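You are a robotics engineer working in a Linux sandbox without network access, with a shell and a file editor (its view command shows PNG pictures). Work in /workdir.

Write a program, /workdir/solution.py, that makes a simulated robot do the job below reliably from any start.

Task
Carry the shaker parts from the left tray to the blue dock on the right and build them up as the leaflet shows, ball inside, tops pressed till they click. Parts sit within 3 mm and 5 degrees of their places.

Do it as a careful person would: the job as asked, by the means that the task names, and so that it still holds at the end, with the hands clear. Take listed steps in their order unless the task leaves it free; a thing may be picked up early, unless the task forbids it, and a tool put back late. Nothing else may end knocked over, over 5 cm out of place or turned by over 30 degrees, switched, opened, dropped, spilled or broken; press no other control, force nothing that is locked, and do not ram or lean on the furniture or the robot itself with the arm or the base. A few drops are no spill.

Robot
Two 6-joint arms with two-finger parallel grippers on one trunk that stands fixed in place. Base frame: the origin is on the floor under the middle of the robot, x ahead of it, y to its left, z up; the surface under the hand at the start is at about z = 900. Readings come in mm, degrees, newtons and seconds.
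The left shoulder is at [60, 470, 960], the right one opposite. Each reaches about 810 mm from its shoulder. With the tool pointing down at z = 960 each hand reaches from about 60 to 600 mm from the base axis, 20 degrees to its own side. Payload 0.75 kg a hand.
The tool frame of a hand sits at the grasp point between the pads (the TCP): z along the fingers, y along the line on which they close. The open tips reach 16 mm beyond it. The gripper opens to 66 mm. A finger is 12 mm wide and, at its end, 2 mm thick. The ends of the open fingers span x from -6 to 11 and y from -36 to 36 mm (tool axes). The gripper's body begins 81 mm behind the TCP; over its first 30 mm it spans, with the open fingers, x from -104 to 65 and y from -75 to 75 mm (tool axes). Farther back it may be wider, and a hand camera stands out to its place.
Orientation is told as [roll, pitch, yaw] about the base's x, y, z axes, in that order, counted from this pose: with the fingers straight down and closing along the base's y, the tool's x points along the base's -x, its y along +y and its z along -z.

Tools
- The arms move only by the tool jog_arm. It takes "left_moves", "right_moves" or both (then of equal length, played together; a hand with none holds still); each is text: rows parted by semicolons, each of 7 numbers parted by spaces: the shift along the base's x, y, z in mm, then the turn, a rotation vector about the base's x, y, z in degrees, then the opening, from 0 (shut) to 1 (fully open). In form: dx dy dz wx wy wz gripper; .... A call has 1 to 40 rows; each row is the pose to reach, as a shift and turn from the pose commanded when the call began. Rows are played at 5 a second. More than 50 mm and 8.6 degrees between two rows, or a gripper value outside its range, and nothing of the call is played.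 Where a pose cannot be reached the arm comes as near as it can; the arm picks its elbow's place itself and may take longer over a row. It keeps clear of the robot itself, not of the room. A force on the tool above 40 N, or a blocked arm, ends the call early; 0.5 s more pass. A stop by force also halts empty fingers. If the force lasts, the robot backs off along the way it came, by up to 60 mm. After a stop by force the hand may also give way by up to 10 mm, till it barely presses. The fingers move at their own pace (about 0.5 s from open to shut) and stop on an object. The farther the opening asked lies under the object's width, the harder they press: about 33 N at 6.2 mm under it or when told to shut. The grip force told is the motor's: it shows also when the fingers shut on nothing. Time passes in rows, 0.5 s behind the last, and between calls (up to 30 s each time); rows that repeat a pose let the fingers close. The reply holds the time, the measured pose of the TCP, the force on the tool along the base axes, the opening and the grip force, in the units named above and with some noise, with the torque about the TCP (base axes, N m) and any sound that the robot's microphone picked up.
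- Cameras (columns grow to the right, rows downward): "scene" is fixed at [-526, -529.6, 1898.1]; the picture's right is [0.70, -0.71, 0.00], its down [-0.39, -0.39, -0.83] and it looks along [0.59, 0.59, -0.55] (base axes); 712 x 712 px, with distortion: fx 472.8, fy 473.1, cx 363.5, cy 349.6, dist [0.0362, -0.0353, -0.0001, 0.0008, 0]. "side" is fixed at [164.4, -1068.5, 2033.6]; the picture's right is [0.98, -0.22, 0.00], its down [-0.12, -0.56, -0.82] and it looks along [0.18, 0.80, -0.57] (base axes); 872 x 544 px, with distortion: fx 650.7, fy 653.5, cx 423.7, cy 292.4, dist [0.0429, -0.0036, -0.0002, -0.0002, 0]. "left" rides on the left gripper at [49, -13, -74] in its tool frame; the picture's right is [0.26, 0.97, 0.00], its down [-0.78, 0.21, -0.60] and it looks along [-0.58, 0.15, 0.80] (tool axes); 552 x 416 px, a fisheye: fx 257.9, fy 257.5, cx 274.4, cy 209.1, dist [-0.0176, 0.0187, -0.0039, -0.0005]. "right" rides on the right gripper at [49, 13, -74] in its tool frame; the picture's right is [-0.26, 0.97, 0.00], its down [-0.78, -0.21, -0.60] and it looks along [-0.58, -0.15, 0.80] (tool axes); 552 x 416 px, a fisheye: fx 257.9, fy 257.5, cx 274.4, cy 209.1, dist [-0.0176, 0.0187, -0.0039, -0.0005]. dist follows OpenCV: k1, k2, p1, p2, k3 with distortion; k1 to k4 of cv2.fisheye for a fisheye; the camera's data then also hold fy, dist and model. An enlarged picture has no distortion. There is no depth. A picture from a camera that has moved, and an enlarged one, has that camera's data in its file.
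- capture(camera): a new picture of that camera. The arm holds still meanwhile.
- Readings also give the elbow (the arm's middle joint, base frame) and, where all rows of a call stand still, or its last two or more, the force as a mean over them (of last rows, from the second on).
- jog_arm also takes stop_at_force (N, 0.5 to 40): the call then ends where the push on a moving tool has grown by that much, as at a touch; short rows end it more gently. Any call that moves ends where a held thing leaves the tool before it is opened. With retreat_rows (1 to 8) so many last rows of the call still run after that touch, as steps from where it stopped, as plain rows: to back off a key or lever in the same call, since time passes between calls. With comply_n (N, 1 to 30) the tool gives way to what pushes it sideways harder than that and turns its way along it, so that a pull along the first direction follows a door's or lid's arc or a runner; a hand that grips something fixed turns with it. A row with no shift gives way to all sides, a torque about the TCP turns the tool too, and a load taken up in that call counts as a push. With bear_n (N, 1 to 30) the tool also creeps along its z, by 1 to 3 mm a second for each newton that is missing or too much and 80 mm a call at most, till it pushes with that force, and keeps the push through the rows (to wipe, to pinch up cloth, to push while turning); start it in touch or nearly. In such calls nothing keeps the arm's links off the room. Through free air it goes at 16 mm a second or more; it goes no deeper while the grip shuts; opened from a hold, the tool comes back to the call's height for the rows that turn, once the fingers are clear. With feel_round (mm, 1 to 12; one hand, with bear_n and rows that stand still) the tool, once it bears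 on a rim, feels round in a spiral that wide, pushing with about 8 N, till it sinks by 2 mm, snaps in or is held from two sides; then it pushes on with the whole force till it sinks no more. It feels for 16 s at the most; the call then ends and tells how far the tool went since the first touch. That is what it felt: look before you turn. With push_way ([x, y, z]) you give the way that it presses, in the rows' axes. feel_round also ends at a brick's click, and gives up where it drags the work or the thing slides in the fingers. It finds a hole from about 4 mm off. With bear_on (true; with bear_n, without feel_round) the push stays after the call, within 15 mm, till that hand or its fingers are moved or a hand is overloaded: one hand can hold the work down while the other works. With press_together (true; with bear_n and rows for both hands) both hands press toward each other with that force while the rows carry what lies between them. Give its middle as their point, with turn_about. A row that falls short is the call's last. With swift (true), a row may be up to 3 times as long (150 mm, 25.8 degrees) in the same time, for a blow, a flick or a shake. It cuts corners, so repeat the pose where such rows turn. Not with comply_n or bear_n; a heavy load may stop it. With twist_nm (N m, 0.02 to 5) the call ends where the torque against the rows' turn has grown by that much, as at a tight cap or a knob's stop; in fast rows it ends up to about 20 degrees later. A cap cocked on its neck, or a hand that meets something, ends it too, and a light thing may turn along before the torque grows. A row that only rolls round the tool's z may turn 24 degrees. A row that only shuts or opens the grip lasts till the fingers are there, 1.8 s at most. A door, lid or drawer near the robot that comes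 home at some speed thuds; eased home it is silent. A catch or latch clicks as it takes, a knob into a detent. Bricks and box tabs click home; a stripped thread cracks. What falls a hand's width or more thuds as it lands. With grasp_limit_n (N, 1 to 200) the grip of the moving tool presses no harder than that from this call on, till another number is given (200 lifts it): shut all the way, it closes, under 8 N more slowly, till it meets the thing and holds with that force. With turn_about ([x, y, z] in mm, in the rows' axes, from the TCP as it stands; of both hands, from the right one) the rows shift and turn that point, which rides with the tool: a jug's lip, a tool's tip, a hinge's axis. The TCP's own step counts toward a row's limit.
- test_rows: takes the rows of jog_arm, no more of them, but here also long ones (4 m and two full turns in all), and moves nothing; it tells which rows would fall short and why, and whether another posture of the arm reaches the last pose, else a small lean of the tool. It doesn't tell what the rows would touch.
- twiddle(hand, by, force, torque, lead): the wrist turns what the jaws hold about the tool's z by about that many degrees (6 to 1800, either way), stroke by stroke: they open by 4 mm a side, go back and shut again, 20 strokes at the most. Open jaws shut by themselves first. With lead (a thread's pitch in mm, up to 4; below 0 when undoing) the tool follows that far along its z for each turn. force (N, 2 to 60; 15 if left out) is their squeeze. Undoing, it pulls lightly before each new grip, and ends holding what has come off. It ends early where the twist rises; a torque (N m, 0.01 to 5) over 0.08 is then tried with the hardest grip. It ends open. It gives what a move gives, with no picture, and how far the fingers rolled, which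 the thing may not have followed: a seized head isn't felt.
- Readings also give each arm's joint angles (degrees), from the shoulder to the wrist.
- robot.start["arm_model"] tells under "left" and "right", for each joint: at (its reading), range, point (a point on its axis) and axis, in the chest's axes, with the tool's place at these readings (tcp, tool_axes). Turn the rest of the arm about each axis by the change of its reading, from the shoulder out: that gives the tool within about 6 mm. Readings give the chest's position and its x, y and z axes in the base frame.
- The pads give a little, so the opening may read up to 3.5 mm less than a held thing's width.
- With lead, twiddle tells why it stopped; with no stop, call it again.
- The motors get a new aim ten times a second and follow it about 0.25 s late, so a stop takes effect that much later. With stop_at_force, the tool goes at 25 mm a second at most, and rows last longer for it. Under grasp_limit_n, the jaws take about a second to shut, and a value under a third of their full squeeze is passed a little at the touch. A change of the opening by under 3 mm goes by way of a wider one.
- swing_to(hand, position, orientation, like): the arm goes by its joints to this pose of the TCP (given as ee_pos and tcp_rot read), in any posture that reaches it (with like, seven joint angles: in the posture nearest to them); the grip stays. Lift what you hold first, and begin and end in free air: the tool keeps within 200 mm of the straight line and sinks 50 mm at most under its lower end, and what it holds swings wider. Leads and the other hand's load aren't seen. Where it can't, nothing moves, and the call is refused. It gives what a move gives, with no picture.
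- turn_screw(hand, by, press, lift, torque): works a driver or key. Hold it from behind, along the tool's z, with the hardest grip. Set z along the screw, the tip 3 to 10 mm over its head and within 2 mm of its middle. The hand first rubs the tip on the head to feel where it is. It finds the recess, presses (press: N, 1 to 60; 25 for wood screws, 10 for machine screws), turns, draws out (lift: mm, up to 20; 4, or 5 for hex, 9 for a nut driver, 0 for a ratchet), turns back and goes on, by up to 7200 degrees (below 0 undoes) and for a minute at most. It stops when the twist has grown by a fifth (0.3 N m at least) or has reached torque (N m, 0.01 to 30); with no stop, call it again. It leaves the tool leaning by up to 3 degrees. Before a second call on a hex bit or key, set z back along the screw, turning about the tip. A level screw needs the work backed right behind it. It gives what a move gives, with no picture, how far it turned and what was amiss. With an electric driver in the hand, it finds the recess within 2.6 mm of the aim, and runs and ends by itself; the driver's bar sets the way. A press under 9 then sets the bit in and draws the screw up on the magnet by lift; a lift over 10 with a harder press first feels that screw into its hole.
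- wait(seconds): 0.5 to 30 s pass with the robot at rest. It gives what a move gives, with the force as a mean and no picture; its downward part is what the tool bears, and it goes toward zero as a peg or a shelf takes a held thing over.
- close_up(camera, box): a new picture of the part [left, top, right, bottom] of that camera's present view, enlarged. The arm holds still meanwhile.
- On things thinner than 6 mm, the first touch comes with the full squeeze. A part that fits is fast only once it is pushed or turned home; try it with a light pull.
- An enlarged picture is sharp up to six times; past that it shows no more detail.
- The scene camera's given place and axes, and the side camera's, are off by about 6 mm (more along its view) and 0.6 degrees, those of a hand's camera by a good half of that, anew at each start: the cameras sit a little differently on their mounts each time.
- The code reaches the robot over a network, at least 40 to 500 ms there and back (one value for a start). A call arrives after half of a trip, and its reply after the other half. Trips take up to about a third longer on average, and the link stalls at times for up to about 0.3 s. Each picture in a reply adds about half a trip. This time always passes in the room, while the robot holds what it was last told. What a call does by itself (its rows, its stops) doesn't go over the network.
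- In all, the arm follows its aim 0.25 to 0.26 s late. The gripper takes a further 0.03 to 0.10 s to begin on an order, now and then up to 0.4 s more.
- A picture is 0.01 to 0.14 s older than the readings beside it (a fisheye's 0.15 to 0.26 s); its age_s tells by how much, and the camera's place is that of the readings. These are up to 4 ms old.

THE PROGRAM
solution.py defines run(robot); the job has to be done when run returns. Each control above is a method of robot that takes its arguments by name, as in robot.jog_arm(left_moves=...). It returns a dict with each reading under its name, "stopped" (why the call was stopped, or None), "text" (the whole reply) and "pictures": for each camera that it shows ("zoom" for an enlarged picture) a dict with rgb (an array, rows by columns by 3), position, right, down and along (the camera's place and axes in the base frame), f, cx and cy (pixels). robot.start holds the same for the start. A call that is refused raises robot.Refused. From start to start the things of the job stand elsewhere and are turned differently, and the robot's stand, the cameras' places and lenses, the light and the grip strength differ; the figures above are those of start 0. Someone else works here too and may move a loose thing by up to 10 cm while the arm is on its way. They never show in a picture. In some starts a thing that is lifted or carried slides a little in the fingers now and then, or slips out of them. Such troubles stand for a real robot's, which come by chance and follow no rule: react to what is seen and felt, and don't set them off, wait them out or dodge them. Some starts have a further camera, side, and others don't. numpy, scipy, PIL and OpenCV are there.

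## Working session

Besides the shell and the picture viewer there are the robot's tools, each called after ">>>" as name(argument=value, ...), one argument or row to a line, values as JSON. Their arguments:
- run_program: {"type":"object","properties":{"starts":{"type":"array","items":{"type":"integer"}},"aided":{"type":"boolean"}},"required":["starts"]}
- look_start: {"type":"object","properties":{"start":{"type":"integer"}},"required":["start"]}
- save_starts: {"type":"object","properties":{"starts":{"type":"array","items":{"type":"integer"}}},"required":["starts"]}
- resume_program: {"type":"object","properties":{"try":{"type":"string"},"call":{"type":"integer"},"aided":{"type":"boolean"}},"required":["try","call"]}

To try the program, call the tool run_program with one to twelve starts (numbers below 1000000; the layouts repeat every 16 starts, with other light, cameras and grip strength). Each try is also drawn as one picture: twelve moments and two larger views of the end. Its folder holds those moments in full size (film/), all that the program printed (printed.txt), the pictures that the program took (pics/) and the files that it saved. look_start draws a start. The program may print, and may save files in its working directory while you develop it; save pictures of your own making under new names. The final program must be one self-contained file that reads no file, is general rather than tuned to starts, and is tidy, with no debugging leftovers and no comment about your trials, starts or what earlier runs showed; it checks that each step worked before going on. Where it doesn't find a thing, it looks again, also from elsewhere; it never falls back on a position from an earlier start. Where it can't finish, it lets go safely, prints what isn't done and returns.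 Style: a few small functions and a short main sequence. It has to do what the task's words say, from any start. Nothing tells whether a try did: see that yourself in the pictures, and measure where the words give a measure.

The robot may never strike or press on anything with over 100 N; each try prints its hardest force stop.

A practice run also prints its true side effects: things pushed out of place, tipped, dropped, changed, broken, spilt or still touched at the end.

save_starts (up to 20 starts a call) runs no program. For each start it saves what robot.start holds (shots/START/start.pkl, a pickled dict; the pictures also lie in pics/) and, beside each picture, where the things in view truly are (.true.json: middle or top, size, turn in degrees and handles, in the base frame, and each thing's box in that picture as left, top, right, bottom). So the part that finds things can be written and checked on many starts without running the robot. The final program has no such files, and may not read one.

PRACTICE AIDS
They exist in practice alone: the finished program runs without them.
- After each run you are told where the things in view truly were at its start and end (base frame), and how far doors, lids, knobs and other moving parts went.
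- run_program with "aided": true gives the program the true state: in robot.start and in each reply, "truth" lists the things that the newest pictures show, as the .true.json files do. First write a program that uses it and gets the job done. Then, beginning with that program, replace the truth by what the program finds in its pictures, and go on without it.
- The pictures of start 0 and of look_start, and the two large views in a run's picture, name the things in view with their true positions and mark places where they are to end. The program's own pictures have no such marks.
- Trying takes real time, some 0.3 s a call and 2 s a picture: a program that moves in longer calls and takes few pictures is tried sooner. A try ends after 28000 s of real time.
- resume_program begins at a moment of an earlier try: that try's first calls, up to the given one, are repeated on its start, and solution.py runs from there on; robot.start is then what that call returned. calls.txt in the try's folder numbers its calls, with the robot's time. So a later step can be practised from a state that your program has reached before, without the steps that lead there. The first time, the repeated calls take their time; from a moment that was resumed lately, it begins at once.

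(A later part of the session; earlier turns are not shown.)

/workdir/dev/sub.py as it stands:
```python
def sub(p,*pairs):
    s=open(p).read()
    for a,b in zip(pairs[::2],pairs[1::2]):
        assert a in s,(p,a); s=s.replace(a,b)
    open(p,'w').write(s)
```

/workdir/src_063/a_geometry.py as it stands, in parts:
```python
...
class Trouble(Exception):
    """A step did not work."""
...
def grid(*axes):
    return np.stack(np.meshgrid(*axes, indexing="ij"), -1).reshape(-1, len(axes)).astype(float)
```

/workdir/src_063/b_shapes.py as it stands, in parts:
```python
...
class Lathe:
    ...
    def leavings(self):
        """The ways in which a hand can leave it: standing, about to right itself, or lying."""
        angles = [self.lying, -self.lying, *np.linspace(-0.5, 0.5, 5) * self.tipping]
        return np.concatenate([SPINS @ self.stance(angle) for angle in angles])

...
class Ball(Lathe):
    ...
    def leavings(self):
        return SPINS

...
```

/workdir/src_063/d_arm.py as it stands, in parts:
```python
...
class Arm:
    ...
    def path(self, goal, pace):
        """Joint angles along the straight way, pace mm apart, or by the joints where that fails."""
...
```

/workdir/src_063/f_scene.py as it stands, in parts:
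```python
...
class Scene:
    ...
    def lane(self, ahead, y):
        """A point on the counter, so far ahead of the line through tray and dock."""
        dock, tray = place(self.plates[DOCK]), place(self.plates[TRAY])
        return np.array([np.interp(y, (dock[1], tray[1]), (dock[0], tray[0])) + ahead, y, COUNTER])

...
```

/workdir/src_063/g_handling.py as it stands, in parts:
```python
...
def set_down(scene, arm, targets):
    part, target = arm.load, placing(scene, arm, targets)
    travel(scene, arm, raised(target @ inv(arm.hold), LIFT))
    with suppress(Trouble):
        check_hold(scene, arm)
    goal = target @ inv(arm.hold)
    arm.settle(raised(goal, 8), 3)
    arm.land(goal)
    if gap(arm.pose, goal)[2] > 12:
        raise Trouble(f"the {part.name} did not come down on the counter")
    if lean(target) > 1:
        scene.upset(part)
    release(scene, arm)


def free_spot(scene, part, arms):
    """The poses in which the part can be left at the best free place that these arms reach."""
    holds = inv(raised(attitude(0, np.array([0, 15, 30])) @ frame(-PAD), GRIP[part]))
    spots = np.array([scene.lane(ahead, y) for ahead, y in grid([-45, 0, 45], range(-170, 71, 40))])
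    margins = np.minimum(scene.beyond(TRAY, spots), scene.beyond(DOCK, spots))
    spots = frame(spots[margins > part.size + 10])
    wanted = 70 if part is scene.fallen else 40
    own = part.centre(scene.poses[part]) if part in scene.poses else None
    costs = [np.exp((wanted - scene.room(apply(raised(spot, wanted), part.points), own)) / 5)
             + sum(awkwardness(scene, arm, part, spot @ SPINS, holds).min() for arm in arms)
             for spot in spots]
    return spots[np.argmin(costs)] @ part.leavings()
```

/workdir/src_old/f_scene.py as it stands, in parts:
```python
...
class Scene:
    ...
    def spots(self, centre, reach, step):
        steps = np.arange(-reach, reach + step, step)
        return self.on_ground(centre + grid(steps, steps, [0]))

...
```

```bash
cd /workdir && cat src/d_arm.py src/f_scene.py
```

```text
# ---------------------------------------------------------------- arms

JOINTS = [0, 1, 3, 4, 5, 6]
DROOP = np.array([0, 0.9, 0.5, 0, 0.05, 0])                # mean lag of the joints behind their aim
STICKING = np.array([0.1, 0.7, 0.33, 0.12, 0.15, 0.1])     # what friction adds to it, either way
FIRM = 33.0    # the hardest push, in newtons
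# Joint angles short of the limits, of a stretched elbow or wrist and of a shoulder leaning back.
WORKING = np.array([[-120, -42, 27, -100, 20, -165], [120, 65, 170, 100, 122, 165]])
# Sections of a finger: its extent in the tool's x, in y beyond half the opening, and its z.
FINGER = [((-1.5, 8.5), (0, 2.5), [16]), ((-19, 19), (5, 23), [-34]),
          ((-29, 28), (7, 27), [-48]), ((-29, 28), (7, 27), [-66])]
HAND = np.concatenate([grid((-22, 28), np.linspace(-75, 75, 7), [-80]),    # rail
                       grid((45, 66), (-23, 0, 23), (-72, -95)),           # camera
                       grid((-104, -70), (-25, 25), (-88, -135)),          # bracket
                       grid((-35, 35), (-35, 35), (-140, -185, -230))])    # wrist


def finger_pieces(opening):
    """Corners of the convex pieces that make up the fingers."""
    sections = [grid(*section) + [0, opening / 2, 0] for section in FINGER]
    return np.array([np.concatenate(pair) * [1, side, 1]
                     for pair in zip(sections, sections[1:]) for side in (-1, 1)])


def hand_points(opening):
    pieces = finger_pieces(opening)
    blades = np.linspace(pieces[:2, :4], pieces[:2, 4:], 5)
    return np.concatenate([blades.reshape(-1, 3), *pieces[4:], HAND])


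class Chain:
    """The arm's nominal kinematics."""

    def __init__(self, model, chest):
        self.zero, self.axes = np.array(model["at"])[JOINTS], unit(np.array(model["axis"])[JOINTS])
        self.points = np.array(model["point"])[JOINTS] + chest
        turn = Rotation.from_matrix(np.array(model["tool_axes"]).T).as_rotvec(degrees=True)
        self.tool = frame(np.add(model["tcp"], chest), turn)
        self.twists = np.zeros((6, 4, 4))
        self.twists[:, :3, :3] = np.cross(np.eye(3), self.axes[:, None])
        self.twists[:, :3, 3] = np.cross(self.points, self.axes)

    def links(self, joints):
        angles = np.radians(joints - self.zero)[..., None, None]
        turns = (np.eye(4) + np.sin(angles) * self.twists
                 + (1 - np.cos(angles)) * (self.twists @ self.twists))
        for k in range(1, 6):
            turns[..., k, :, :] = turns[..., k - 1, :, :] @ turns[..., k, :, :]
        return turns

    def forward(self, joints):
        return self.links(joints)[..., 5, :, :] @ self.tool

    def jacobian(self, joints):
        links = self.links(joints)
        axes = (links[..., :3, :3] @ self.axes[..., None])[..., 0]
        points = apply(links, self.points[:, None])[..., 0, :]
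        levers = place(links[..., 5:, :, :] @ self.tool) - points
        return np.swapaxes(np.concatenate([np.radians(np.cross(axes, levers)), axes], -1), -1, -2)

    def inverse(self, pose, joints, low=-180, high=180):
        """The joint angles, sought from the given ones, that come nearest to the pose (or poses)."""
        for _ in range(14):
            slopes, miss = self.jacobian(joints), gap(pose, self.forward(joints))[..., None]
            free = np.where((slopes * miss).sum(-2) > 0, joints < high, joints > low)
            slopes = slopes * free[..., None, :]
            across = np.swapaxes(slopes, -1, -2)
            step = np.linalg.solve(across @ slopes + 1e-3 * np.eye(6), across @ miss)[..., 0]
            step /= np.maximum(abs(step).max(-1, keepdims=True) / 25, 1)
            joints = np.clip(joints + step, low, high)
            if abs(step).max() < 1e-3:
                break
        return joints

    def facing(self, pose):
        """A posture with the elbow up that is turned toward the pose."""
        way = bearing(place(pose) - self.points[0])
        swing = (way - bearing(self.points[4] - self.points[0])) * self.axes[0, 2]
        roll = (bearing(pose[..., :3, 1]) - way + 90) % 360 - 180
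        roll = roll * -np.sign(self.axes[5] @ self.tool[:3, 2])
        return np.stack(np.broadcast_arrays(self.zero[0] + swing, 5, 85, 0, 70, roll), -1)


class Arm:
    """One arm with its camera. Its poses are true ones: the readings, set right by calibration."""

    def __init__(self, robot, side):
        self.robot, self.side, self.sign = robot, side, 1 if side == "left" else -1
        self.chain = Chain(robot.start["arm_model"][side], np.array(robot.start["chest position"]))
        self.shoulder, self.clicked = self.chain.points[1], False
        self.read(robot.wait(seconds=0.5))
        self.lens = robot.capture(camera=side)["pictures"][side]
        self.told_mount = inv(self.chain.forward(self.joints)) @ camera_pose(self.lens)
        self.set_errors(np.zeros(18))
        self.aim, self.droop = self.joints - DROOP / 2, DROOP
        self.opening = FULL_OPEN
        self.load = self.hold = None    # the part in the hand, and its pose in the tool's frame

    def set_errors(self, errors):
        """Six joint offsets, then a shift and turn each for the camera's mount and the shoulder."""
        self.errors, self.offsets = errors, errors[:6]
        self.mount = moved(self.told_mount, errors[6:12])
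        self.base = moved(frame(self.shoulder), errors[12:]) @ frame(-self.shoulder)

    def read(self, reply):
        turn = Rotation.from_euler("xyz", reply[f"{self.side}_tcp_rot"], degrees=True)
        told = frame(reply[f"{self.side}_ee_pos"], turn.as_rotvec(degrees=True)) @ attitude(0, 0)
        self.joints = self.chain.inverse(told, np.array(reply[f"{self.side}_joint angles"])[JOINTS])
        self.width, self.push = reply[f"{self.side}_width"], reply[f"{self.side}_ft_force"][2]
        return self.listen(reply)

    def listen(self, reply):
        self.clicked |= any(sound in str(reply.get("heard")) for sound in ("snap", "click"))
        return reply

    def pose_at(self, joints):
        return self.base @ self.chain.forward(joints + self.offsets)

    @property
    def pose(self):
        return self.pose_at(self.joints)

    def joints_for(self, pose, near=None):
        pose, limits = inv(self.base) @ pose, WORKING + [[-2], [2]] + self.offsets
        start = self.chain.facing(pose) if near is None else near + self.offsets
        return self.chain.inverse(pose, start, *limits) - self.offsets

    def ease(self, pose):
        """Degrees that the joints have to spare at the pose; below zero it is out of reach."""
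        joints = self.joints_for(pose)
        spare = np.minimum(joints - WORKING[0], WORKING[1] - joints).min(-1)
        return np.where(norm(gap(pose, self.pose_at(joints)), axis=-1) < 0.5, spare, -90)

    def play(self, aims, openings=None):
        """Command these joint angles, a row each."""
        steps = gap(self.chain.forward(np.array(aims)), self.chain.forward(self.aim))
        openings = np.broadcast_to(self.opening if openings is None else openings, len(steps))
        rows = np.c_[steps, np.clip(openings / FULL_OPEN, 0, 1)]
        text = "; ".join(" ".join(f"{value:.3f}" for value in row) for row in rows)
        stopped = self.read(self.robot.jog_arm(**{f"{self.side}_moves": text}))["stopped"]
        self.aim, self.opening = aims[-1], openings[-1]
        if stopped or abs(self.aim - self.joints).max() > 20:
            self.aim = self.joints - DROOP
            raise Trouble(f"the {self.side} arm was stopped: {stopped or 'it fell short'}")

    def path(self, goal, pace):
        """Joint angles along the straight way, pace mm apart, or by the joints where that fails."""
        way = gap(goal, self.pose)
        count = int(max(norm(way[:3]) / pace, norm(way[3:]) / 6)) + 2
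        poses = between(self.pose, goal, count)
        path = np.array([self.joints, *self.joints_for(poses[1:])])
        if abs(gap(poses, self.pose_at(path))).max() > 15 or abs(np.diff(path, axis=0)).max() > 30:
            return np.linspace(path[0], path[-1], int(abs(path[-1] - path[0]).sum() / 6) + count)
        return path

    def follow(self, path):
        """Go through these joint angles, aiming ahead of the joints' droop and friction."""
        steps = np.diff(path, axis=0)
        lag = np.clip(self.joints - self.aim, self.droop - STICKING, self.droop + STICKING)
        aims = [self.aim]
        for joints, step in zip(path, [steps[0], *steps]):
            lag = np.where(abs(step) > 0.03, self.droop - np.sign(step) * STICKING, lag)
            stride = gap(self.pose_at(joints - lag), self.pose_at(aims[-1]))
            rows = int(max(norm(stride[:3]) / 42, norm(stride[3:]) / 7.5)) + 1
            aims.extend(np.linspace(aims[-1], joints - lag, rows + 1)[1:])
        aims.append(aims[-1])
        for first in range(1, len(aims), 40):
            self.play(aims[first:first + 40])
        lag = self.joints - self.aim
        if norm(gap(*self.pose_at(path[[0, -1]]))) < 40:
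            self.droop = np.clip(self.droop, lag - STICKING, lag + STICKING)
        else:
            self.droop = (self.droop + DROOP) / 2

    def move(self, goal, pace=25.0):
        self.follow(self.path(goal, pace))

    def settle(self, goal, within=1.0):
        """Go to the pose and correct until the readings agree, or nearly so if the joints stick."""
        for leniency in np.linspace(1, 3, 14):
            if norm(gap(goal, self.pose) * [1, 1, 0.5, 0.7, 0.7, 0.3]) < leniency * within:
                return
            self.move(goal, 12)

    def nudge(self, goal, down):
        """A small step down or up, steered back over the goal by the joints that stick least."""
        slopes, steering = self.chain.jacobian(self.joints + self.offsets), [0, 4]
        step = np.linalg.solve(slopes, [0, 0, -down, 0, 0, 0])
        aside = np.clip(gap(goal, self.pose)[:2], -2, 2)
        step[steering] += np.linalg.solve(slopes[:2, steering], aside / 2)
        self.play([self.aim + step])

    def land(self, goal, beyond=6):
        """Sink until the load rests on something, or the hand is so far beyond the goal."""
        heights = [gap(self.pose, goal)[2]]
        while heights[-1] > -beyond:
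            self.nudge(goal, 1.5)
            heights.append(gap(self.pose, goal)[2])
            stalled = sum(height < heights[-1] + 1.2 for height in heights[:-1])
            signs_of_touch = sum([heights[-1] < 3, self.push > 9])
            if stalled >= (10, 3, 1)[signs_of_touch] or self.push > FIRM:
                return

    def press(self, goal):
        """Press ever harder until something clicks."""
        for _ in range(30):
            if self.clicked or self.push > FIRM:
                return
            self.nudge(goal, 2)

    def relax(self, goal):
        """Take the push off without lifting."""
        level = self.pose[2, 3]
        for _ in range(30):
            if self.push < 4.5 or self.pose[2, 3] > level + 1.5:
                return
            self.nudge(goal, -1.5)

    def grip(self, opening, rows=1):
        """Move the fingers to this opening over so many rows."""
        openings = np.linspace(self.opening, opening, rows + 1)[1:]
        self.play([self.aim] * (rows + 1), [*openings, opening])

    def rest(self):
        for _ in range(6):
            before = self.pose
            self.read(self.robot.wait(seconds=0.5))
            if norm(gap(self.pose, before)) < 1:
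                return

    def snap(self, target, radius, with_fingers=False):
        """An enlarged picture of what lies within radius of the target."""
        camera = self.pose @ self.mount
        ring = circle(radius, norm(target - place(camera)), 24)[0]
        at = pixels(self.lens, apply(inv(camera) @ aimed(place(camera), target), ring))
        size = self.lens["rgb"].shape[1::-1]
        box = np.clip([at.min(0) - 1, at.max(0) + 2], 0, size).astype(int)
        if np.ptp(box, axis=0).min() < 16 or np.ptp(at, axis=0).max() > 0.7 * size[1]:
            picture = self.listen(self.robot.capture(camera=self.side))["pictures"][self.side]
        else:
            reply = self.robot.close_up(camera=self.side, box=box.ravel().tolist())
            picture = self.listen(reply)["pictures"]["zoom"]
        self.joints = self.chain.inverse(camera_pose(picture) @ inv(self.told_mount), self.joints)
        masked = [] if with_fingers else apply(self.pose, finger_pieces(self.width))
        return View(picture, self.pose @ self.mount, target, radius, masked)

    def viewpoint(self, target, swing, slant, distance, ahead=14):
        """The tool pose whose camera sees the target from that side, slant and distance."""
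        turn = attitude(bearing(target - self.shoulder) + swing, np.subtract(slant, ahead))
        sight = unit(np.array([-np.tan(np.radians(ahead)), -self.mount[1, 3] / 150, 1]))
        return frame(target) @ turn @ frame(-place(self.mount) - np.multiply.outer(distance, sight))


# ---------------------------------------------------------------- the counter and what is on it

# How far off a guessed pose may be.
STANDING = [4, 4, 1, 0.3, 0.3, 0.3]
SEATED = [2, 2, 1, 1, 1, 1]
HELD = [4, 4, 5, 5, 5, 5]
ASKEW = [6, 6, 5, 10, 10, 10]
NEARBY = frame(grid(range(-4, 5, 2), range(-4, 5, 2), [0]))
# Things that can look like a piece of another come last.
SHAPES = [SHAKER_SEAT, JIGGER_SEAT, TIN, STRAINER, JIGGER, CUP, CAP, BALL]
SIDES = [(0, 30), (45, 25), (-45, 35)]    # swing and slant of the looks at one place


class Scene:
    """Where things were last seen."""

    def __init__(self, left, right):
        self.arms = self.left, self.right = left, right
        self.plates, self.poses, self.cups, self.built = {}, {}, [], []
        self.fallen = None    # the part that need not be upright any more
        self.tried = []       # tool poses used in the present step; a new attempt prefers others

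    def put_plate(self, plate, pose):
        if plate is DOCK:
            for part in self.built:
                self.poses[part] = pose @ inv(self.plates[DOCK]) @ self.poses[part]
        self.poses.update({seat: pose @ spot for seat, spot in plate.seats.items()})
        self.plates[plate] = pose

    def put(self, shape, pose):
        """Enter a thing in place of whatever was taken to stand there; a cup displaces no part."""
        def apart(other, where):
            least = max(28, 0.85 * (other.radii[0] + shape.radii[0]))
            return norm((other.centre(where) - shape.centre(pose))[:2]) > least

        self.cups = [where for where in self.cups if apart(CUP, where)]
        if shape is not CUP:
            self.poses = {other: where for other, where in self.poses.items()
                          if apart(other, where) or other not in self.loose()} | {shape: pose}
        elif all(apart(*thing) for thing in self.poses.items()):
            self.cups.append(pose)

    def upset(self, part):
        self.fallen = None if part is BALL else part

    def loose(self):
        return [shape for shape in SHAPES if shape not in [*DOCK.seats, *self.built]]

    def things(self):
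        return [*self.poses.items(), *((CUP, pose) for pose in self.cups)]

    def goal(self, part):
        base, height = STEPS[part]
        return self.poses[base] @ frame(UP * height)

    def lane(self, ahead, y):
        """A point on the counter, so far ahead of the line through tray and dock."""
        dock, tray = place(self.plates[DOCK]), place(self.plates[TRAY])
        return np.array([np.interp(y, (dock[1], tray[1]), (dock[0], tray[0])) + ahead, y, COUNTER])

    def beyond(self, plate, points):
        return plate.beyond(apply(inv(self.plates[plate]), points))

    def on_ground(self, points):
        level = (COUNTER + TRAY_FLOOR * (self.beyond(TRAY, points) < 0)
                 + DOCK.height * (self.beyond(DOCK, points) < 0))
        return np.c_[points[:, :2], level]

    def spot(self, part):
        """The point of the ground under the part's middle."""
        return self.on_ground(part.centre(self.poses[part])[None])[0]

    def room(self, points, but_at=None):
        """Least distance of each set of points from all that stands on the counter."""
        z = points[..., 2] - COUNTER
        distances = [shape.distance(apply(inv(pose), points)) for shape, pose in self.things()
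                     if but_at is None or norm((shape.centre(pose) - but_at)[:2]) > 15]
        if self.plates:
            distances += [np.maximum(abs(self.beyond(TRAY, points) + 2) - 2, z - TRAY.height),
                          np.maximum(self.beyond(DOCK, points), z - DOCK.height)]
        return np.min([z + 10, *distances], axis=(0, -1))

    def explains(self, view, shape, guess, fallen):
        """Whether a known thing accounts for what looks like the shape in this pose."""
        axis, rank = apply(guess, np.outer(np.linspace(0, shape.height, 9), UP)), SHAPES.index
        return any(norm(shape.centre(pose - guess)) < 8 if other is shape
                   else other.hides(apply(inv(pose), axis), place(inv(pose) @ view.pose)).mean() > 0.4
                   and (other not in self.loose() or view.likeness(other, NEARBY @ pose).max() > 0.25)
                   for other, pose in self.things() if fallen or rank(other) <= rank(shape))


def travel(scene, arm, goal):
    """Go to the pose, rising over what is in the way. A load goes gently, no higher than need be."""
    pace = 12 if arm.load else 25
    path, points = arm.path(goal, pace), hand_points(arm.width)
    route, lifts = arm.pose_at(path), np.zeros(len(path))
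    if arm.load:
        points = np.concatenate([points, apply(arm.hold, arm.load.points)])
        heights = route[:, 2, 3] - route[[0, -1], 2, 3].min()
        route, lifts[[0, -1]] = raised(route, -heights), heights[[0, -1]]
    for lift in range(0, 300, 10):
        lifts = np.maximum(lifts, (lift + 10) * (scene.room(apply(raised(route, lift), points)) < 30))
    steps = np.arange(len(path))
    route = raised(route, (lifts - pace * np.maximum(abs(steps - steps[:, None]) - 1, 0)).max(1))
    if route[0, 2, 3] > arm.pose[2, 3] + 5:
        arm.move(route[0], pace)
    arm.follow(arm.joints_for(route, path))
    if route[-1, 2, 3] > goal[2, 3] + 5:
        arm.move(goal, pace)


def park(scene, arm):
    home = frame((250, 430 * arm.sign, COUNTER + 300)) @ attitude(-10 * arm.sign, 5)
    if norm(gap(home, arm.pose)) > 40:
        if arm.pose[2, 3] < COUNTER + 170:
            arm.move(raised(arm.pose, COUNTER + 200 - arm.pose[2, 3]))
        travel(scene, arm, home)


def make_way(scene, arm):
    park(scene, scene.left if arm is scene.right else scene.right)


def approach(scene, arm, target, swing, slant, distance):
    """Go to where the camera sees the target about so."""
    changes = grid([0, -15, 15, -30, 30], range(-20, 41, 5), range(-80, 201, 40))
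    poses = arm.viewpoint(target, *(changes + [swing, slant, distance]).T)
    cost = (norm(changes / [20, 10, 60], axis=1) + 10 * np.maximum(-arm.ease(poses), 0)
            + 100 * np.maximum(COUNTER + 170 - poses[:, 2, 3], 0)
            + 100 * np.maximum(35 - scene.room(apply(poses, hand_points(FULL_OPEN))), 0))
    make_way(scene, arm)
    travel(scene, arm, poses[cost.argmin()])
    if arm.opening < FULL_OPEN:
        arm.grip(FULL_OPEN)
    arm.rest()


def look(scene, arm, target, radius, swing=0, slant=30, distance=360):
    approach(scene, arm, target, swing, slant, distance)
    return arm.snap(target, radius)


def sightings(scene, arm, shape, *guesses):
    """Fit the shape in an enlarged picture, from each of the guesses, given as (pose, doubt)."""
    centre = shape.centre(guesses[0][0])
    view = arm.snap(centre, shape.size + 12)
    others = [(other, pose) for other, pose in scene.things()
              if other is not shape and other.distance(apply(inv(pose), centre))[0] > 0]
    if arm.load not in (None, shape):
        others.append((arm.load, arm.pose @ arm.hold))
    return [best_fit(view, shape, pose, doubt, others) for pose, doubt in guesses]


def sight(scene, arm, shape, *guesses):
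    """The best sighting; the first guess stands unless another matches clearly better."""
    first, *others = sightings(scene, arm, shape, *guesses)
    return clearest(others, first.match + 0.06) or first


def measure(scene, arm, shape, *guesses):
    """The pose of a thing that has to be near the guess."""
    arm.rest()
    sighting = sight(scene, arm, shape, *guesses)
    if sighting.match < 0.85 * shape.least_match:
        raise Trouble(f"the {shape.name} does not show where it was expected")
    return sighting.pose


def notice(scene, arm, view, shape, spots, fallen=False):
    """Take a closer look at whatever resembles the shape in the view."""
    for guess in view.search(shape, spots, shape.rests() if fallen else SPINS[:1]):
        guesses = [(guess, STANDING)] + fallen * [(guess, ASKEW), (guess @ shape.stance(180), ASKEW)]
        glance = clearest(fit(view, shape, *each, (4, 2.5, 1.5)) for each in guesses)
        if glance.match > shape.least_match - 0.1 and not scene.explains(view, shape, guess, fallen):
            sighting = sight(scene, arm, shape, *guesses)
            if shape is CAP and scene.fallen is CAP:
                orient_cap(sighting)
            if sighting.match > shape.least_match + 0.08 * fallen:
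                scene.put(shape, sighting.pose)
        if shape in scene.poses and norm(shape.centre(scene.poses[shape] - guess)) < shape.size:
            return


def scan(scene, target, side=SIDES[0]):
    """Look at the counter round the target and take note of what is there."""
    arm = scene.left if target[1] > 0 else scene.right
    view = look(scene, arm, target + 20 * UP, 170, *side)
    steps = np.arange(-170, 171, 2.5)
    spots = scene.on_ground(target + grid(steps, steps, [0]))
    for shape in scene.loose():
        notice(scene, arm, view, shape, spots)
    if scene.fallen and scene.fallen not in scene.poses:
        notice(scene, arm, view, scene.fallen, spots, fallen=True)


def scan_for(scene, part, target, side):
    """Whether a fresh look at the target shows the part."""
    scene.poses.pop(part, None)
    scan(scene, target, side)
    return part in scene.poses


def confirmed(scene, part, first_side):
    """Whether another look shows the part in the same pose."""
    pose, spot = scene.poses[part], scene.spot(part)
    for side in sorted(SIDES, key=lambda side: side == first_side):
        if scan_for(scene, part, spot, side):
            if norm(place(scene.poses[part] - pose)) < 8:
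                return True
            pose, spot = scene.poses[part], scene.spot(part)
    return False


def find(scene, part):
    """Look for the part where it was last seen, then all over the counter, till two looks agree."""
    tray, dock = place(scene.plates[TRAY]), place(scene.plates[DOCK])
    centre = scene.spot(part) if part in scene.poses else tray
    nearby = [(centre, side) for side in SIDES if part in scene.poses]
    tiles = sorted((scene.lane(ahead, y) for ahead in (-50, 110)
                    for y in np.arange(tray[1] + 240, dock[1] - 200, -160)),
                   key=lambda tile: norm(tile - centre))
    for sweep in SIDES:
        for target, side in nearby + [(tile, sweep) for tile in tiles]:
            if scan_for(scene, part, target, side) and confirmed(scene, part, side):
                return
        scene.upset(part)
    raise Lost(f"the {part.name} is nowhere to be seen")


def find_plate(scene, arm, plate):
    for swing in (0, 30, -30):
        views = [look(scene, arm, np.array([400, y * arm.sign, COUNTER]), 450, swing, 25, 420)
                 for y in (450, 300, 150)]
        if sighting := clearest((spot_slab(view, plate) for view in views), 0.55):
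            return sighting.pose
    raise Trouble(f"the {arm.side} hand sees no {plate.name}")


def calibrate(scene):
    """Each arm looks at its own plate from all round, then at the other one's."""
    left, right = scene.left, scene.right
    calibration = Calibration([left, right])
    around = [(0, 5), (110, 5), (55, 35), (0, 25), (-110, 5), (-55, 35), (0, 40), (0, -5)]
    for arm, plate in [(right, DOCK), (left, TRAY), (left, DOCK), (right, TRAY)]:
        own = plate not in calibration.plates
        pose = find_plate(scene, arm, plate) if own else calibration.plates[plate]
        angles = around if own else [(0, 55), (-25 * arm.sign, 55), (15 * arm.sign, 45)]
        distance = 1.3 * plate.radius + 140 if own else 520
        for swing, slant in angles:
            view = look(scene, arm, place(pose), plate.radius + 45, swing, slant, distance)
            if not calibration.count(arm, FINGERTIPS):
                calibration.add_fingertips(arm, arm.snap(place(arm.pose), 55, with_fingers=True))
            calibration.add_plate(arm, view, plate)
            pose = calibration.plates.get(plate, pose)
        if own and calibration.count(arm, plate) < len(angles) / 2:
            raise Trouble(f"the {arm.side} arm could not be calibrated")
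    for plate, pose in calibration.plates.items():
        scene.put_plate(plate, pose)
```

```bash
cd /workdir && cat dev/sub.py dev/build.sh dev/spots.py && cat src/a_geometry.py src/b_shapes.py
```

```text
def sub(p,*pairs):
    s=open(p).read()
    for a,b in zip(pairs[::2],pairs[1::2]):
        assert a in s,(p,a); s=s.replace(a,b)
    open(p,'w').write(s)
cd /workdir
case $1 in
 fast) (cat src/*.py dev/hooks.py; python dev/known.py; [ -n "$2" ] && cat $2) > solution.py;;
 full) cat src/*.py dev/hooks.py $2 > solution.py;;
 final) cat src/*.py > solution.py;;
esac
python -c "import solution"
import sys,pickle,glob,json,numpy as np
sys.path[:0]=['/workdir']
from solution import *
np.set_printoptions(precision=1,suppress=True,linewidth=200)
st=pickle.load(open('shots/0/start.pkl','rb'))
class R:
    start=st
    def wait(s,**k): return st
    def capture(s,**k): return st
sc=Scene(Arm(R(),'left'),Arm(R(),'right'))
for dx in(370,420,470):
  for dy in(-270,-470):
    sc.put_plate(DOCK,frame((dx,dy,COUNTER))); sc.put_plate(TRAY,frame((dx-15,dy+650,COUNTER)))
    for part in(TIN,CAP):
        row=[]
        for ahead in(-45,0,25,45):
            best=(1e9,)
            for y in range(-170,71,40):
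                p=sc.lane(ahead,y)
                if min(sc.beyond(TRAY,p[None]),sc.beyond(DOCK,p[None]))<part.size+10: continue
                tilts=np.arange(0,50,5); holds=inv(raised(attitude(0,tilts)@frame(-PAD),GRIP[part]))
                c=[awkwardness(sc,a,part,frame(p)@SPINS,holds).min(0) for a in sc.arms]
                best=min(best,(sum(x.min() for x in c),y,*[int(tilts[x.argmin()]) for x in c]))
            row.append('%+d: %.1f y%d t%d/%d'%(ahead,*best))
        print(dx,dy,part.name,*row,sep=' | ')
"""Build the cocktail shaker in its dock.

Both arms first calibrate themselves on the tray and the dock with their hand cameras. Each part is
then found by its outline, set down between the arms by the left hand, and built in by the right.
Lengths are in mm, angles in degrees, poses are 4 x 4 matrices in the base frame.
"""
from contextlib import suppress
from dataclasses import dataclass
from functools import cached_property

import cv2
import numpy as np
from numpy.linalg import inv, norm
from scipy.optimize import least_squares
from scipy.spatial.transform import Rotation

COUNTER = 900.0
FULL_OPEN = 66.0
UP = np.array([0.0, 0.0, 1.0])


class Trouble(Exception):
    """A step did not work."""


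class Lost(Trouble):
    """Trying again would not help."""


# ---------------------------------------------------------------- poses

def frame(shift=(0, 0, 0), turn=(0, 0, 0)):
    """The pose (or poses) with this shift and this rotation vector."""
    shift, turn = np.broadcast_arrays(np.asarray(shift, float), np.radians(turn))
    pose = np.tile(np.eye(4), shift.shape[:-1] + (1, 1))
    pose[..., :3, :3] = Rotation.from_rotvec(turn.copy()).as_matrix()
    pose[..., :3, 3] = shift
    return pose


def gap(pose, origin):
    """Shift and rotation vector, along the base axes, that lead from origin to pose."""
    turn = Rotation.from_matrix(pose[..., :3, :3] @ np.swapaxes(origin[..., :3, :3], -1, -2))
    return np.concatenate([place(pose) - place(origin), turn.as_rotvec(degrees=True)], -1)


def moved(pose, step):
    """The pose after a shift and a turn about its own origin, both along the base axes."""
    step = np.asarray(step, float)
    return frame(place(pose) + step[..., :3], step[..., 3:]) @ frame(-place(pose)) @ pose


def between(start, end, count):
    return moved(start, np.outer(np.linspace(0, 1, count), gap(end, start)))


def place(pose):
    return pose[..., :3, 3]


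def raised(pose, height):
    return frame(np.multiply.outer(height, UP)) @ pose


def spun(angle):
    return frame(turn=np.multiply.outer(angle, UP))


def apply(pose, points):
    return points @ np.swapaxes(pose[..., :3, :3], -1, -2) + pose[..., None, :3, 3]


def unit(vectors):
    return vectors / (norm(vectors, axis=-1, keepdims=True) + 1e-12)


def bearing(vector):
    return np.degrees(np.arctan2(vector[..., 1], vector[..., 0]))


def lean(pose):
    """Angle between the pose's z axis and the vertical."""
    return np.degrees(np.arccos(np.clip(pose[..., 2, 2], -1, 1)))


def attitude(heading, tilt):
    """A tool that points down, leaning toward the heading by tilt, its jaws closing level."""
    return spun(heading) @ frame(turn=np.multiply.outer(180 - np.asarray(tilt), [0, 1, 0]))


def grid(*axes):
    return np.stack(np.meshgrid(*axes, indexing="ij"), -1).reshape(-1, len(axes)).astype(float)


# ---------------------------------------------------------------- shapes

SPINS = spun(range(0, 360, 10))


def circle(radius, height, count):
    """Points and tangents of a level circle."""
    angle = np.arange(count) * 2 * np.pi / count
    out = np.c_[np.cos(angle), np.sin(angle), 0 * angle]
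    return radius * out + height * UP, np.cross(UP, out)


def segment(start, end, count):
    """Points and tangents of a straight edge, short of its corners."""
    points = start + np.outer(np.linspace(0.08, 0.92, count), end - start)
    return points, np.tile(unit(end - start), (count, 1))


def joined(curves):
    return [np.concatenate(column) for column in zip(*curves)]


class Lathe:
    """A round body: its profile as (radius, height) from the foot up, and its sharp rings."""

    def __init__(self, name, profile, rings=(), least_match=0.6):
        self.name, self.least_match = name, least_match
        self.radii, self.heights = np.array(profile, float).T
        self.radius, self.height = self.radii.max(), self.heights[-1]
        self.rings = [circle(r, z, 48) for r, z in rings]
        self.middle, self.size = frame(UP * self.height / 2), np.hypot(self.radius, self.height / 2)
        self.points = joined(circle(r, z, 12) for r, z in profile)[0]
        self.lying = min(range(60, 130), key=lambda angle: self.centre(self.stance(angle))[2])
        self.tipping = np.degrees(np.arctan2(self.radii[0], self.height / 2))

    def centre(self, pose):
        return place(pose @ self.middle)

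    def stance(self, angle):
        """The pose in which the body leans by that angle on the ground, its middle over the origin."""
        pose = frame(turn=(0, angle, 0)) @ inv(self.middle)
        return raised(pose, -apply(pose, self.points)[:, 2].min())

    def rests(self):
        """The ways in which it can come to rest after a fall."""
        lying = spun(range(0, 360, 8)) @ self.stance(self.lying)
        return np.array([self.stance(0), self.stance(180), *lying])

    def leavings(self):
        """The ways in which a hand can leave it: standing, about to right itself, or lying."""
        angles = [self.lying, -self.lying, *np.linspace(-0.5, 0.5, 5) * self.tipping]
        return np.concatenate([SPINS @ self.stance(angle) for angle in angles])

    def radius_at(self, z):
        return np.interp(z, self.heights, self.radii)

    def distance(self, points):
        z = points[..., 2]
        beside = norm(points[..., :2], axis=-1) - self.radius_at(z)
        return np.maximum(beside, abs(z - self.height / 2) - self.height / 2)

    def hides(self, points, eye, margin=-0.3):
        """Which of the points the body hides from the eye."""
        ways = unit(eye - points)
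        nearest = ((place(self.middle) - points) * ways).sum(1, keepdims=True)
        steps = np.maximum(nearest + np.linspace(-self.size, self.size, 40), 5)
        return (self.distance(points[:, None] + steps[..., None] * ways[:, None]) < margin).any(1)

    def flanks(self, eye):
        """The lines along which the eye's rays graze the body."""
        z = np.linspace(0.02, 0.98, 25) * self.height
        r, slope = self.radius_at(z), (self.radius_at(z + 0.1) - self.radius_at(z - 0.1)) / 0.2
        cosine = (r + slope * (eye[2] - z)) / (norm(eye[:2]) + 1e-6)
        z, r, slope, cosine = (column[abs(cosine) < 1] for column in (z, r, slope, cosine))
        for side in (-1, 1):
            angle = np.arctan2(eye[1], eye[0]) + side * np.arccos(cosine)
            out = np.c_[np.cos(angle), np.sin(angle), 0 * angle]
            yield r[:, None] * out + z[:, None] * UP, unit(slope[:, None] * out + UP)

    def outline(self, eye):
        """Points and tangents of the edges that show from the eye, all in the body's frame."""
        points, tangents = joined([*self.rings, *self.flanks(eye)])
        stretch = np.cumsum(norm(np.cross(tangents, unit(eye - points)), axis=1))
        spaced = np.diff(stretch // 0.6, prepend=-1) > 0    # a foreshortened edge gets fewer points
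        shown = spaced & ~self.hides(points, eye)
        return points[shown], tangents[shown]


class Ball(Lathe):
    def __init__(self, radius):
        angle = np.linspace(0, np.pi, 13)
        super().__init__("ball", radius * np.c_[np.sin(angle), 1 - np.cos(angle)])

    def rests(self):
        return SPINS[:1]

    def leavings(self):
        return SPINS

    def outline(self, eye):
        centre = UP * self.radius
        depth = self.radius ** 2 / norm(eye - centre)
        points, tangents = circle(np.sqrt(self.radius ** 2 - depth ** 2), depth, 72)
        facing = aimed(centre, eye)
        return apply(facing, points), tangents @ facing[:3, :3].T


class Slab:
    """A dark rectangular plate with rounded edges, and the seats that stand on it."""

    def __init__(self, name, size, rounding, seats=()):
        self.name, self.rounding = name, rounding
        self.half, self.height = np.array(size[:2]) / 2, size[2]
        self.radius = norm(self.half)
        self.seats = {seat: frame((0, y, self.height)) for seat, y in seats}
        self.rings = [(apply(pose, points), tangents)
                      for seat, pose in self.seats.items() for points, tangents in seat.rings]

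    def beyond(self, points):
        """How far outside the plate's border the points lie."""
        return (abs(points[..., :2]) - self.half).max(-1)

    def far_sides(self, eye):
        for out in np.array([[1, 0, 0], [0, 1, 0], [-1, 0, 0], [0, -1, 0]]):
            reach, along = abs(out[:2]) @ self.half, np.cross(UP, out) * [*self.half, 0]
            if eye @ out < reach:
                core = (reach - self.rounding) * out + (self.height - self.rounding) * UP
                edge = core + self.rounding * unit(np.cross(along, eye - core))
                yield segment(edge - along, edge + along, 40)

    def outline(self, eye):
        return joined([*self.far_sides(eye), *self.rings])


class Fingertips:
    """The edges of the open fingers, as the hand's own camera sees them."""

    EDGES = np.array([[(-1.1, 0.25, 16), (-15.25, 4.05, -24)], [(-1.1, 0.25, 16), (8.4, 0.25, 16)],
                      [(8.4, 2.35, 16), (14.6, 14.75, -14)]]) + [0, FULL_OPEN / 2, 0]

    def outline(self, _):
        return joined(segment(*edge * [1, side, 1], 16) for edge in self.EDGES for side in (-1, 1))


def aimed(eye, target):
    """A pose at the eye whose z axis points at the target."""
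    way = unit(target - eye)
    return frame(eye) @ attitude(bearing(way), np.degrees(np.arccos(-way[2])))


TIN = Lathe("tin", [(22.5, 0), (28.6, 105.6)],
            [(21.5, 0.3), (22.2, 1), (28.1, 105.6)], least_match=0.53)
MOUTH = Lathe("tin's mouth", [(22.5, 0), (28.6, 105.6)], [(27.7, 105.6), (28.5, 105.6)], least_match=0.5)
BALL = Ball(16)
STRAINER = Lathe("strainer", [(31.5, 0), (31.5, 14), (14.3, 37.3), (14, 49.5), (13.2, 51.5)],
                 [(31.5, 0), (31.5, 14), (14.4, 37.3), (13.2, 51.5)], least_match=0.5)
CAP = Lathe("cap", [(17, 0), (17, 20.7), (15.4, 23.1)], [(14.3, 0), (16.9, 0), (15.4, 23.1)])
JIGGER = Lathe("jigger", [(20, 0), (20, 4), (9.5, 38), (9.5, 42.5), (16, 62.7), (16, 71.3)],
               [(19.9, 0), (16, 71.3), (13.5, 71.3)])
CUP = Lathe("cup", [(24, 0), (33, 88)], [(24, 0), (33, 88)], least_match=0.44)
SHAKER_SEAT = Lathe("shaker seat", [(32, 0), (32, 24)], [(27, 24), (32, 24)])
JIGGER_SEAT = Lathe("jigger seat", [(26, 0), (26, 9)], [(22.25, 9), (26, 9)])
DOCK = Slab("dock", (100, 170, 16), 2.0, [(SHAKER_SEAT, 32), (JIGGER_SEAT, -45)])
TRAY = Slab("tray", (190, 270, 12), 1.0)
TRAY_FLOOR = 4.0
FINGERTIPS = Fingertips()
# The leaflet's steps: each part, what it goes onto, and how far above the foot of that.
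STEPS = {TIN: (SHAKER_SEAT, 0), BALL: (TIN, 4), STRAINER: (TIN, 97.5), CAP: (STRAINER, 37.5),
         JIGGER: (JIGGER_SEAT, 0)}
```

```bash
cd /workdir && python - <<'E'
import sys; sys.path.insert(0,'dev')
from sub import sub
sub('src/a_geometry.py','''class Lost(Trouble):''','''class Unseen(Trouble):
    """A thing does not show where it should."""


class Lost(Trouble):''')
sub('src/f_scene.py','''raise Trouble(f"the {shape.name} does not show where''','''raise Unseen(f"the {shape.name} does not show where''')
sub('src/g_handling.py','''with suppress(Trouble):''','''with suppress(Unseen):''',
'''    spots = np.array([scene.lane(ahead, y) for ahead, y in grid([-45, 0, 45], range(-170, 71, 40))])
''','''    spots = np.array([scene.lane(*where) for where in grid([-45, 0, 25, 45], range(-170, 71, 40))])
''',
'''             for spot in spots]
    return spots[np.argmin(costs)] @ part.leavings()
''','''             for spot in spots]
    brink = (part.height / 45) ** 2 * np.exp((scene.lane(0, 0)[0] - spots[:, 0, 3]) / 45)
    return spots[np.argmin(costs + brink)] @ part.leavings()
''',
'''    """The poses in which the part can be left at the best free place that these arms reach."""''',
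'''    """The poses in which to leave the part: on a free place in reach, away from the counter's edge."""''')
E
grep -n "suppress\|except" src/*.py; awk 'length>105' src/*.py; bash dev/build.sh final; cat src/c_vision.py src/e_calibration.py
```

```text
src/a_geometry.py:7:from contextlib import suppress
src/g_handling.py:126:    with suppress(Unseen):
src/h_job.py:183:        except Lost:
src/h_job.py:185:        except mishaps as trouble:
src/h_job.py:197:    except mishaps as trouble:
src/h_job.py:202:        except mishaps as trouble:
# ---------------------------------------------------------------- seeing

FAINT = 0.06    # slope of an edge that barely shows


def pixels(picture, rays):
    """Where rays, given in the camera's axes, fall in a picture."""
    off_axis = norm(rays[..., :2], axis=-1, keepdims=True) + 1e-9
    angle = np.arctan2(off_axis, rays[..., 2:])
    if picture.get("model") == "fisheye":
        spread = angle * np.polyval([*picture["dist"][::-1], 1], angle ** 2)
    else:
        spread = np.tan(np.minimum(angle, 1.5))
    focal = [picture["f"], picture.get("fy", picture["f"])]
    return rays[..., :2] / off_axis * spread * focal + [picture["cx"], picture["cy"]]


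def camera_pose(picture):
    axes = np.array([picture["right"], picture["down"], picture["along"]]).T
    return frame(picture["position"], Rotation.from_matrix(axes).as_rotvec(degrees=True))


def sample(image, at, border=cv2.BORDER_REPLICATE):
    return cv2.remap(image, np.float32(at), None, cv2.INTER_LINEAR, borderMode=border)


class View:
    """A hand camera's picture, redrawn as by a pinhole camera that looks straight at a target."""

    SIZE = 440

    def __init__(self, picture, camera, target, radius, fingers):
        self.camera, self.pose = camera, aimed(place(camera), target)
        self.scale = 2 * radius / self.SIZE
        self.focal = norm(target - place(camera)) / self.scale
        self.eye, self.to_view = place(camera), inv(self.pose)
        steps = (np.arange(self.SIZE) - self.SIZE / 2) / self.focal
        rays = np.dstack([*np.meshgrid(steps, steps), np.ones((self.SIZE, self.SIZE))])
        source = pixels(picture, rays @ (inv(camera) @ self.pose)[:3, :3].T)
        self.rgb = sample(np.float32(picture["rgb"]), source)
        self.tone = np.sqrt(cv2.GaussianBlur(self.rgb, (0, 0), 0.8) + 4)
        clear = sample(np.ones(picture["rgb"].shape[:2], np.uint8), source, cv2.BORDER_CONSTANT)
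        for corners in fingers:
            cv2.fillConvexPoly(clear, cv2.convexHull(np.int32(self.project(corners))), 0)
        self.clear = cv2.erode(clear, np.ones((7, 7)), borderValue=0)

    def project(self, points, pose=np.eye(4)):
        seen = apply(self.to_view @ pose, points)
        return seen[..., :2] * (self.focal / np.maximum(seen[..., 2:], 5)) + self.SIZE / 2

    def cells(self, at):
        """Rows and columns of the pixels nearest to these picture positions."""
        index = np.clip(at + 0.5, 0, self.SIZE - 1).astype(int)
        return index[..., 1], index[..., 0]

    def trace(self, pose, points, tangents):
        """Picture positions and normals of a curve."""
        at = self.project(points, pose)
        along = self.project(points + 0.1 * tangents, pose) - at
        return at, unit(along[..., ::-1] * [-1, 1])

    def outline(self, shape, pose, others=()):
        """The shape's visible edge points, with their positions and normals in the picture."""
        points, tangents = shape.outline(place(inv(pose) @ self.pose))
        at, normals = self.trace(pose, points, tangents)
        points = apply(pose, points)
        shown = self.clear[self.cells(at)] > 0
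        for other, where in others:
            shown &= ~other.hides(apply(inv(where), points), place(inv(where) @ self.pose), 1)
        return points[shown], at[shown], normals[shown]

    @cached_property
    def grain(self):
        """Per pixel a complex number: twice the angle of its edge's normal, and its clearness."""
        across, down = (cv2.Sobel(self.tone, -1, *order) / 8 for order in [(1, 0), (0, 1)])
        doubled = (across + 1j * down) ** 2
        return doubled.sum(2) / (abs(doubled).sum(2) + FAINT ** 2) * self.clear

    def alignment(self, at, normals):
        """From 1, where an edge with this normal passes, to -1, where one crosses it."""
        cosine = (self.grain[self.cells(at)] * (normals[..., 0] - 1j * normals[..., 1]) ** 2).real
        return cosine * cosine ** 2

    def likeness(self, shape, poses):
        """How well the outline runs along edges, in poses that all turn one side to the eye."""
        points, tangents = shape.outline(place(inv(poses[0]) @ self.pose))
        likeness = np.ones(len(poses))
        for step in (11, 2):
            hopeful = likeness > 0.2
            curves = self.trace(poses[hopeful], points[::step], tangents[::step])
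            likeness[hopeful] = self.alignment(*curves).mean(1)
        return likeness

    def search(self, shape, spots, stances):
        """The poses on these spots in which the shape seems to show, the likeliest first."""
        spots = spots[self.clear[self.cells(self.project(spots + UP * shape.radius))] > 0]
        poses = frame(spots) @ spun(bearing(spots - self.eye))
        bands = norm((spots - self.eye)[:, :2], axis=1) // 10
        likeness = np.zeros((len(spots), len(stances)))
        for band in np.unique(bands):
            for k, stance in enumerate(stances):
                likeness[bands == band, k] = self.likeness(shape, poses[bands == band] @ stance)
        while likeness.max(initial=0) > 0.35:
            best, k = np.unravel_index(likeness.argmax(), likeness.shape)
            yield poses[best] @ stances[k]
            close = norm(spots - spots[best], axis=1) < 1.5 * shape.radius
            likeness[np.ix_(close, abs(lean(stances) - lean(stances[k])) < 1)] = 0

    def edges_near(self, at, normals, reach, darker=False):
        """Offset (pixels) and clearness (0 to 1) of the best edge along each normal."""
        step = max(0.5, reach / 25)
        offsets = np.arange(-int(reach / step) - 2, int(reach / step) + 3) * step
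        line = at[:, None] + normals[:, None] * offsets[:, None]
        along = normals[:, None, ::-1] * [1, -1]
        profile = sum(sample(self.tone, line + k * along) for k in (-3, -1.5, 0, 1.5, 3)) / 5
        change = (profile[:, 2:] - profile[:, :-2]) / (2 * step)
        slope = np.maximum(change[..., 0], 0) if darker else norm(change, axis=2)
        before, here, after = slope[:, :-2], slope[:, 1:-1], slope[:, 2:]
        aligned = np.clip(2 * self.alignment(line[:, 2:-2], normals[:, None]), 0, 1)
        peaks = here * (here > before) * (here >= after) * aligned
        nearness = np.exp(-(offsets[2:-2] / reach) ** 2)
        best = np.arange(len(at)), (np.sqrt(peaks) * nearness).argmax(1)
        bend = np.minimum(before[best] - 2 * here[best] + after[best], -1e-9)
        fine = np.clip((before[best] - after[best]) / (2 * bend), -1, 1)
        clearness = aligned[best] * np.minimum(peaks[best] / (2 * FAINT), 1)
        return offsets[2:-2][best[1]] + step * fine, clearness


@dataclass
class Sighting:
    view: View
    pose: np.ndarray
    match: float                    # share of the visible outline that lies on edges
    certainty: np.ndarray = None    # inverse covariance of the shift and turn


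def clearest(sightings, least=0.0):
    good = [sighting for sighting in sightings if sighting.match >= least]
    return max(good, key=lambda sighting: sighting.match, default=None)


def edge_equations(view, shape, pose, reach, others, darker):
    """How a small step of the pose moves each outline point, and how far off its edge lies (mm)."""
    points, at, normals = view.outline(shape, pose, others)
    if not len(points):
        return np.zeros((0, 6)), np.zeros(0), np.zeros(0)
    offsets, weights = view.edges_near(at, normals, max(reach / view.scale, 2), darker)
    nudged = apply(moved(pose, 0.01 * np.eye(6)) @ inv(pose), points)
    slopes = ((view.project(nudged) - at) * normals).sum(2).T / 0.01
    return slopes * view.scale, offsets * view.scale, weights


def fit(view, shape, guess, doubt, reaches, others=(), darker=False, start=np.zeros(6)):
    """Pull the shape's outline onto the edges; doubt tells how far off the guess may be."""
    pose, prior = moved(guess, start), np.diag(np.array(doubt, float) ** -2)
    grain = max(0.15, 0.6 * view.scale)
    for reach in reaches:
        slopes, offsets, clearness = edge_equations(view, shape, pose, reach, others, darker)
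        step, pull = np.zeros(6), prior @ gap(guess, pose)
        for width in np.geomspace(max(reach, grain), max(reach / 4, grain), 5):
            weights = clearness / (1 + ((offsets - slopes @ step) / width) ** 2) ** 2
            weighted = slopes.T * weights / (3 * width) ** 2
            certainty = weighted @ slopes + prior
            step = np.linalg.solve(certainty, weighted @ offsets + pull)
        pose = moved(pose, step)
    hits = clearness * (abs(offsets - slopes @ step) < 2 * grain)
    return Sighting(view, pose, hits.sum() / max(len(hits), 40), certainty)


def best_fit(view, shape, guess, doubt, others):
    """Fit from many starts, since shiny things show false edges beside the true ones."""
    starts = np.random.default_rng(0).uniform(-1, 1, (20, 6)) * np.linspace(0, 2, 20)[:, None] ** 0.5
    return clearest(fit(view, shape, guess, doubt, (doubt[0] + 1, 2.5, 1.5, 1, 0.6), others, start=start)
                    for start in starts * doubt)


def orient_cap(sighting):
    """The cap has one outline either way round; its open end shows as a bright rim round a hollow."""
    view, pose = sighting.view, sighting.pose
    facing = unit(place(inv(pose @ CAP.middle) @ view.pose))[2]
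    rings = np.array([circle(radius, CAP.height * (facing > 0), 48)[0] for radius in (15.7, 11.5)])
    rim, hollow = view.tone[view.cells(view.project(rings, pose))].sum(-1)
    if abs(facing) < 0.25:
        sighting.match = 0
    elif (np.median(rim / hollow) > 1.05) == (facing > 0):
        sighting.pose = pose @ CAP.stance(180)


def tint(view, slab):
    """Per pixel, from 0 to 1: whether it is darker than the counter and, for the dock, bluer."""
    red, _, blue = np.moveaxis(view.rgb / np.percentile(view.rgb, 85, axis=(0, 1)), -1, 0)
    bluer = 8 * (blue - red) / (blue + 0.1) if slab is DOCK else 1
    return np.clip(np.minimum(3.2 - 4 * red, bluer), 0, 1)


def spot_slab(view, slab):
    """A rough sighting of the plate: where the counter has a patch of its size and tint."""
    cell, span = 5.0, int(slab.radius / 5) + 5
    xs, ys = np.arange(0, 900, cell), view.eye[1] + np.arange(-600, 600, cell)
    at = view.project(grid(xs, ys, [COUNTER + slab.height])).reshape(len(xs), len(ys), 2)
    plan = np.float32((tint(view, slab) - 0.5) * view.clear)[view.cells(at)]
    steps = np.arange(-span, span + 1) * cell
    found = []
    for yaw in range(-90, 90, 5):
        local = apply(spun(-yaw), grid(steps, steps, [0]))
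        beyond = slab.beyond(local).reshape(len(steps), -1)
        inside, border = beyond < -3, (beyond > 3) & (beyond < 22)
        score = cv2.filter2D(plan, -1, inside / inside.sum() - border / border.sum(),
                             borderType=cv2.BORDER_CONSTANT)
        i, j = np.unravel_index(score.argmax(), score.shape)
        found.append(Sighting(view, frame((xs[i], ys[j], COUNTER), yaw * UP), score[i, j]))
    return clearest(found)


def fit_slab(view, slab, guess, reach, tilt):
    """Fit the plate's border first, then all of it, whichever way round matches better."""
    border = Slab(slab.name, (*2 * slab.half, slab.height), slab.rounding)
    doubt = [2 * reach, 2 * reach, 4 * tilt, tilt, tilt, reach / 3]
    rough = fit(view, border, guess, doubt, np.geomspace(reach, 2, 6), darker=True).pose
    ways = [rough, rough @ spun(180)] if slab.rings else [rough]
    return clearest(fit(view, slab, way, doubt, (3, 2, 1.5, 1, 1)) for way in ways)


def sight_slab(view, slab, expected, tilt):
    """Look for the plate both where it is expected and anywhere in the view."""
    spot = spot_slab(view, slab)
    guesses = [(expected, 6), (spot.pose if spot.match > 0.45 else None, 20)]
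    return clearest((fit_slab(view, slab, guess, reach, tilt)
                     for guess, reach in guesses if guess is not None), 0.58)


# ---------------------------------------------------------------- calibration

ARM_DOUBT = np.repeat([1.5, 0.8, 0.8, 3, 2.5, 2, 3, 0.4, 6, 0.4], [1] * 6 + [3] * 4)
VIEW_DOUBT = np.repeat([0.2, 0.05], 3)


class Calibration:
    """Finds both arms' errors, and where the plates lie, from sightings of plates and fingertips."""

    def __init__(self, arms):
        self.shots = {arm: [] for arm in arms}
        self.plates = {}

    def count(self, arm, mark):
        return sum(shot[0] is mark for shot in self.shots[arm])

    def note(self, arm, view, mark, sighting):
        weight = np.linalg.cholesky(inv(inv(sighting.certainty) + np.diag(VIEW_DOUBT ** 2))).T
        self.shots[arm].append((mark, arm.joints, view.camera, sighting.pose, weight))
        start = [arm.errors for arm in self.shots]
        start += [(*pose[:2, 3], bearing(pose[:3, 0])) for pose in self.plates.values()]
        self.assume(least_squares(self.misfit, np.concatenate(start), loss="soft_l1", f_scale=2).x)

    def assume(self, values):
        errors, spots = np.split(values, [len(self.shots) * len(ARM_DOUBT)])
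        for arm, own in zip(self.shots, errors.reshape(-1, len(ARM_DOUBT))):
            arm.set_errors(own)
        for plate, (x, y, yaw) in zip(self.plates, spots.reshape(-1, 3)):
            self.plates[plate] = frame((x, y, COUNTER), yaw * UP)

    def misfit(self, values):
        self.assume(values)
        misses = [arm.errors / ARM_DOUBT for arm in self.shots]
        for arm in filter(self.shots.get, self.shots):
            marks, joints, cameras, seen, weights = map(np.array, zip(*self.shots[arm]))
            tools = arm.pose_at(joints)
            poses = np.array([self.plates.get(mark, tool) for mark, tool in zip(marks, tools)])
            miss = gap(cameras @ inv(tools @ arm.mount) @ poses, seen)
            misses.append((weights @ miss[..., None]).ravel())
        return np.concatenate(misses)

    def add_plate(self, arm, view, plate):
        tilt = 2 if len(self.shots[arm]) > 3 else 6
        if sighting := sight_slab(view, plate, self.plates.get(plate), tilt):
            self.plates.setdefault(plate, sighting.pose)
            self.note(arm, view, plate, sighting)

    def add_fingertips(self, arm, view):
        rough = fit(view, FINGERTIPS, arm.pose, [4, 4, 4, 1, 1, 1], (8, 6, 4, 2)).pose
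        sighting = fit(view, FINGERTIPS, rough, [9, 9, 9, 3, 3, 3], (2.5, 1.5, 1, 0.6))
        if sighting.match > 0.9:
            self.note(arm, view, FINGERTIPS, sighting)
```

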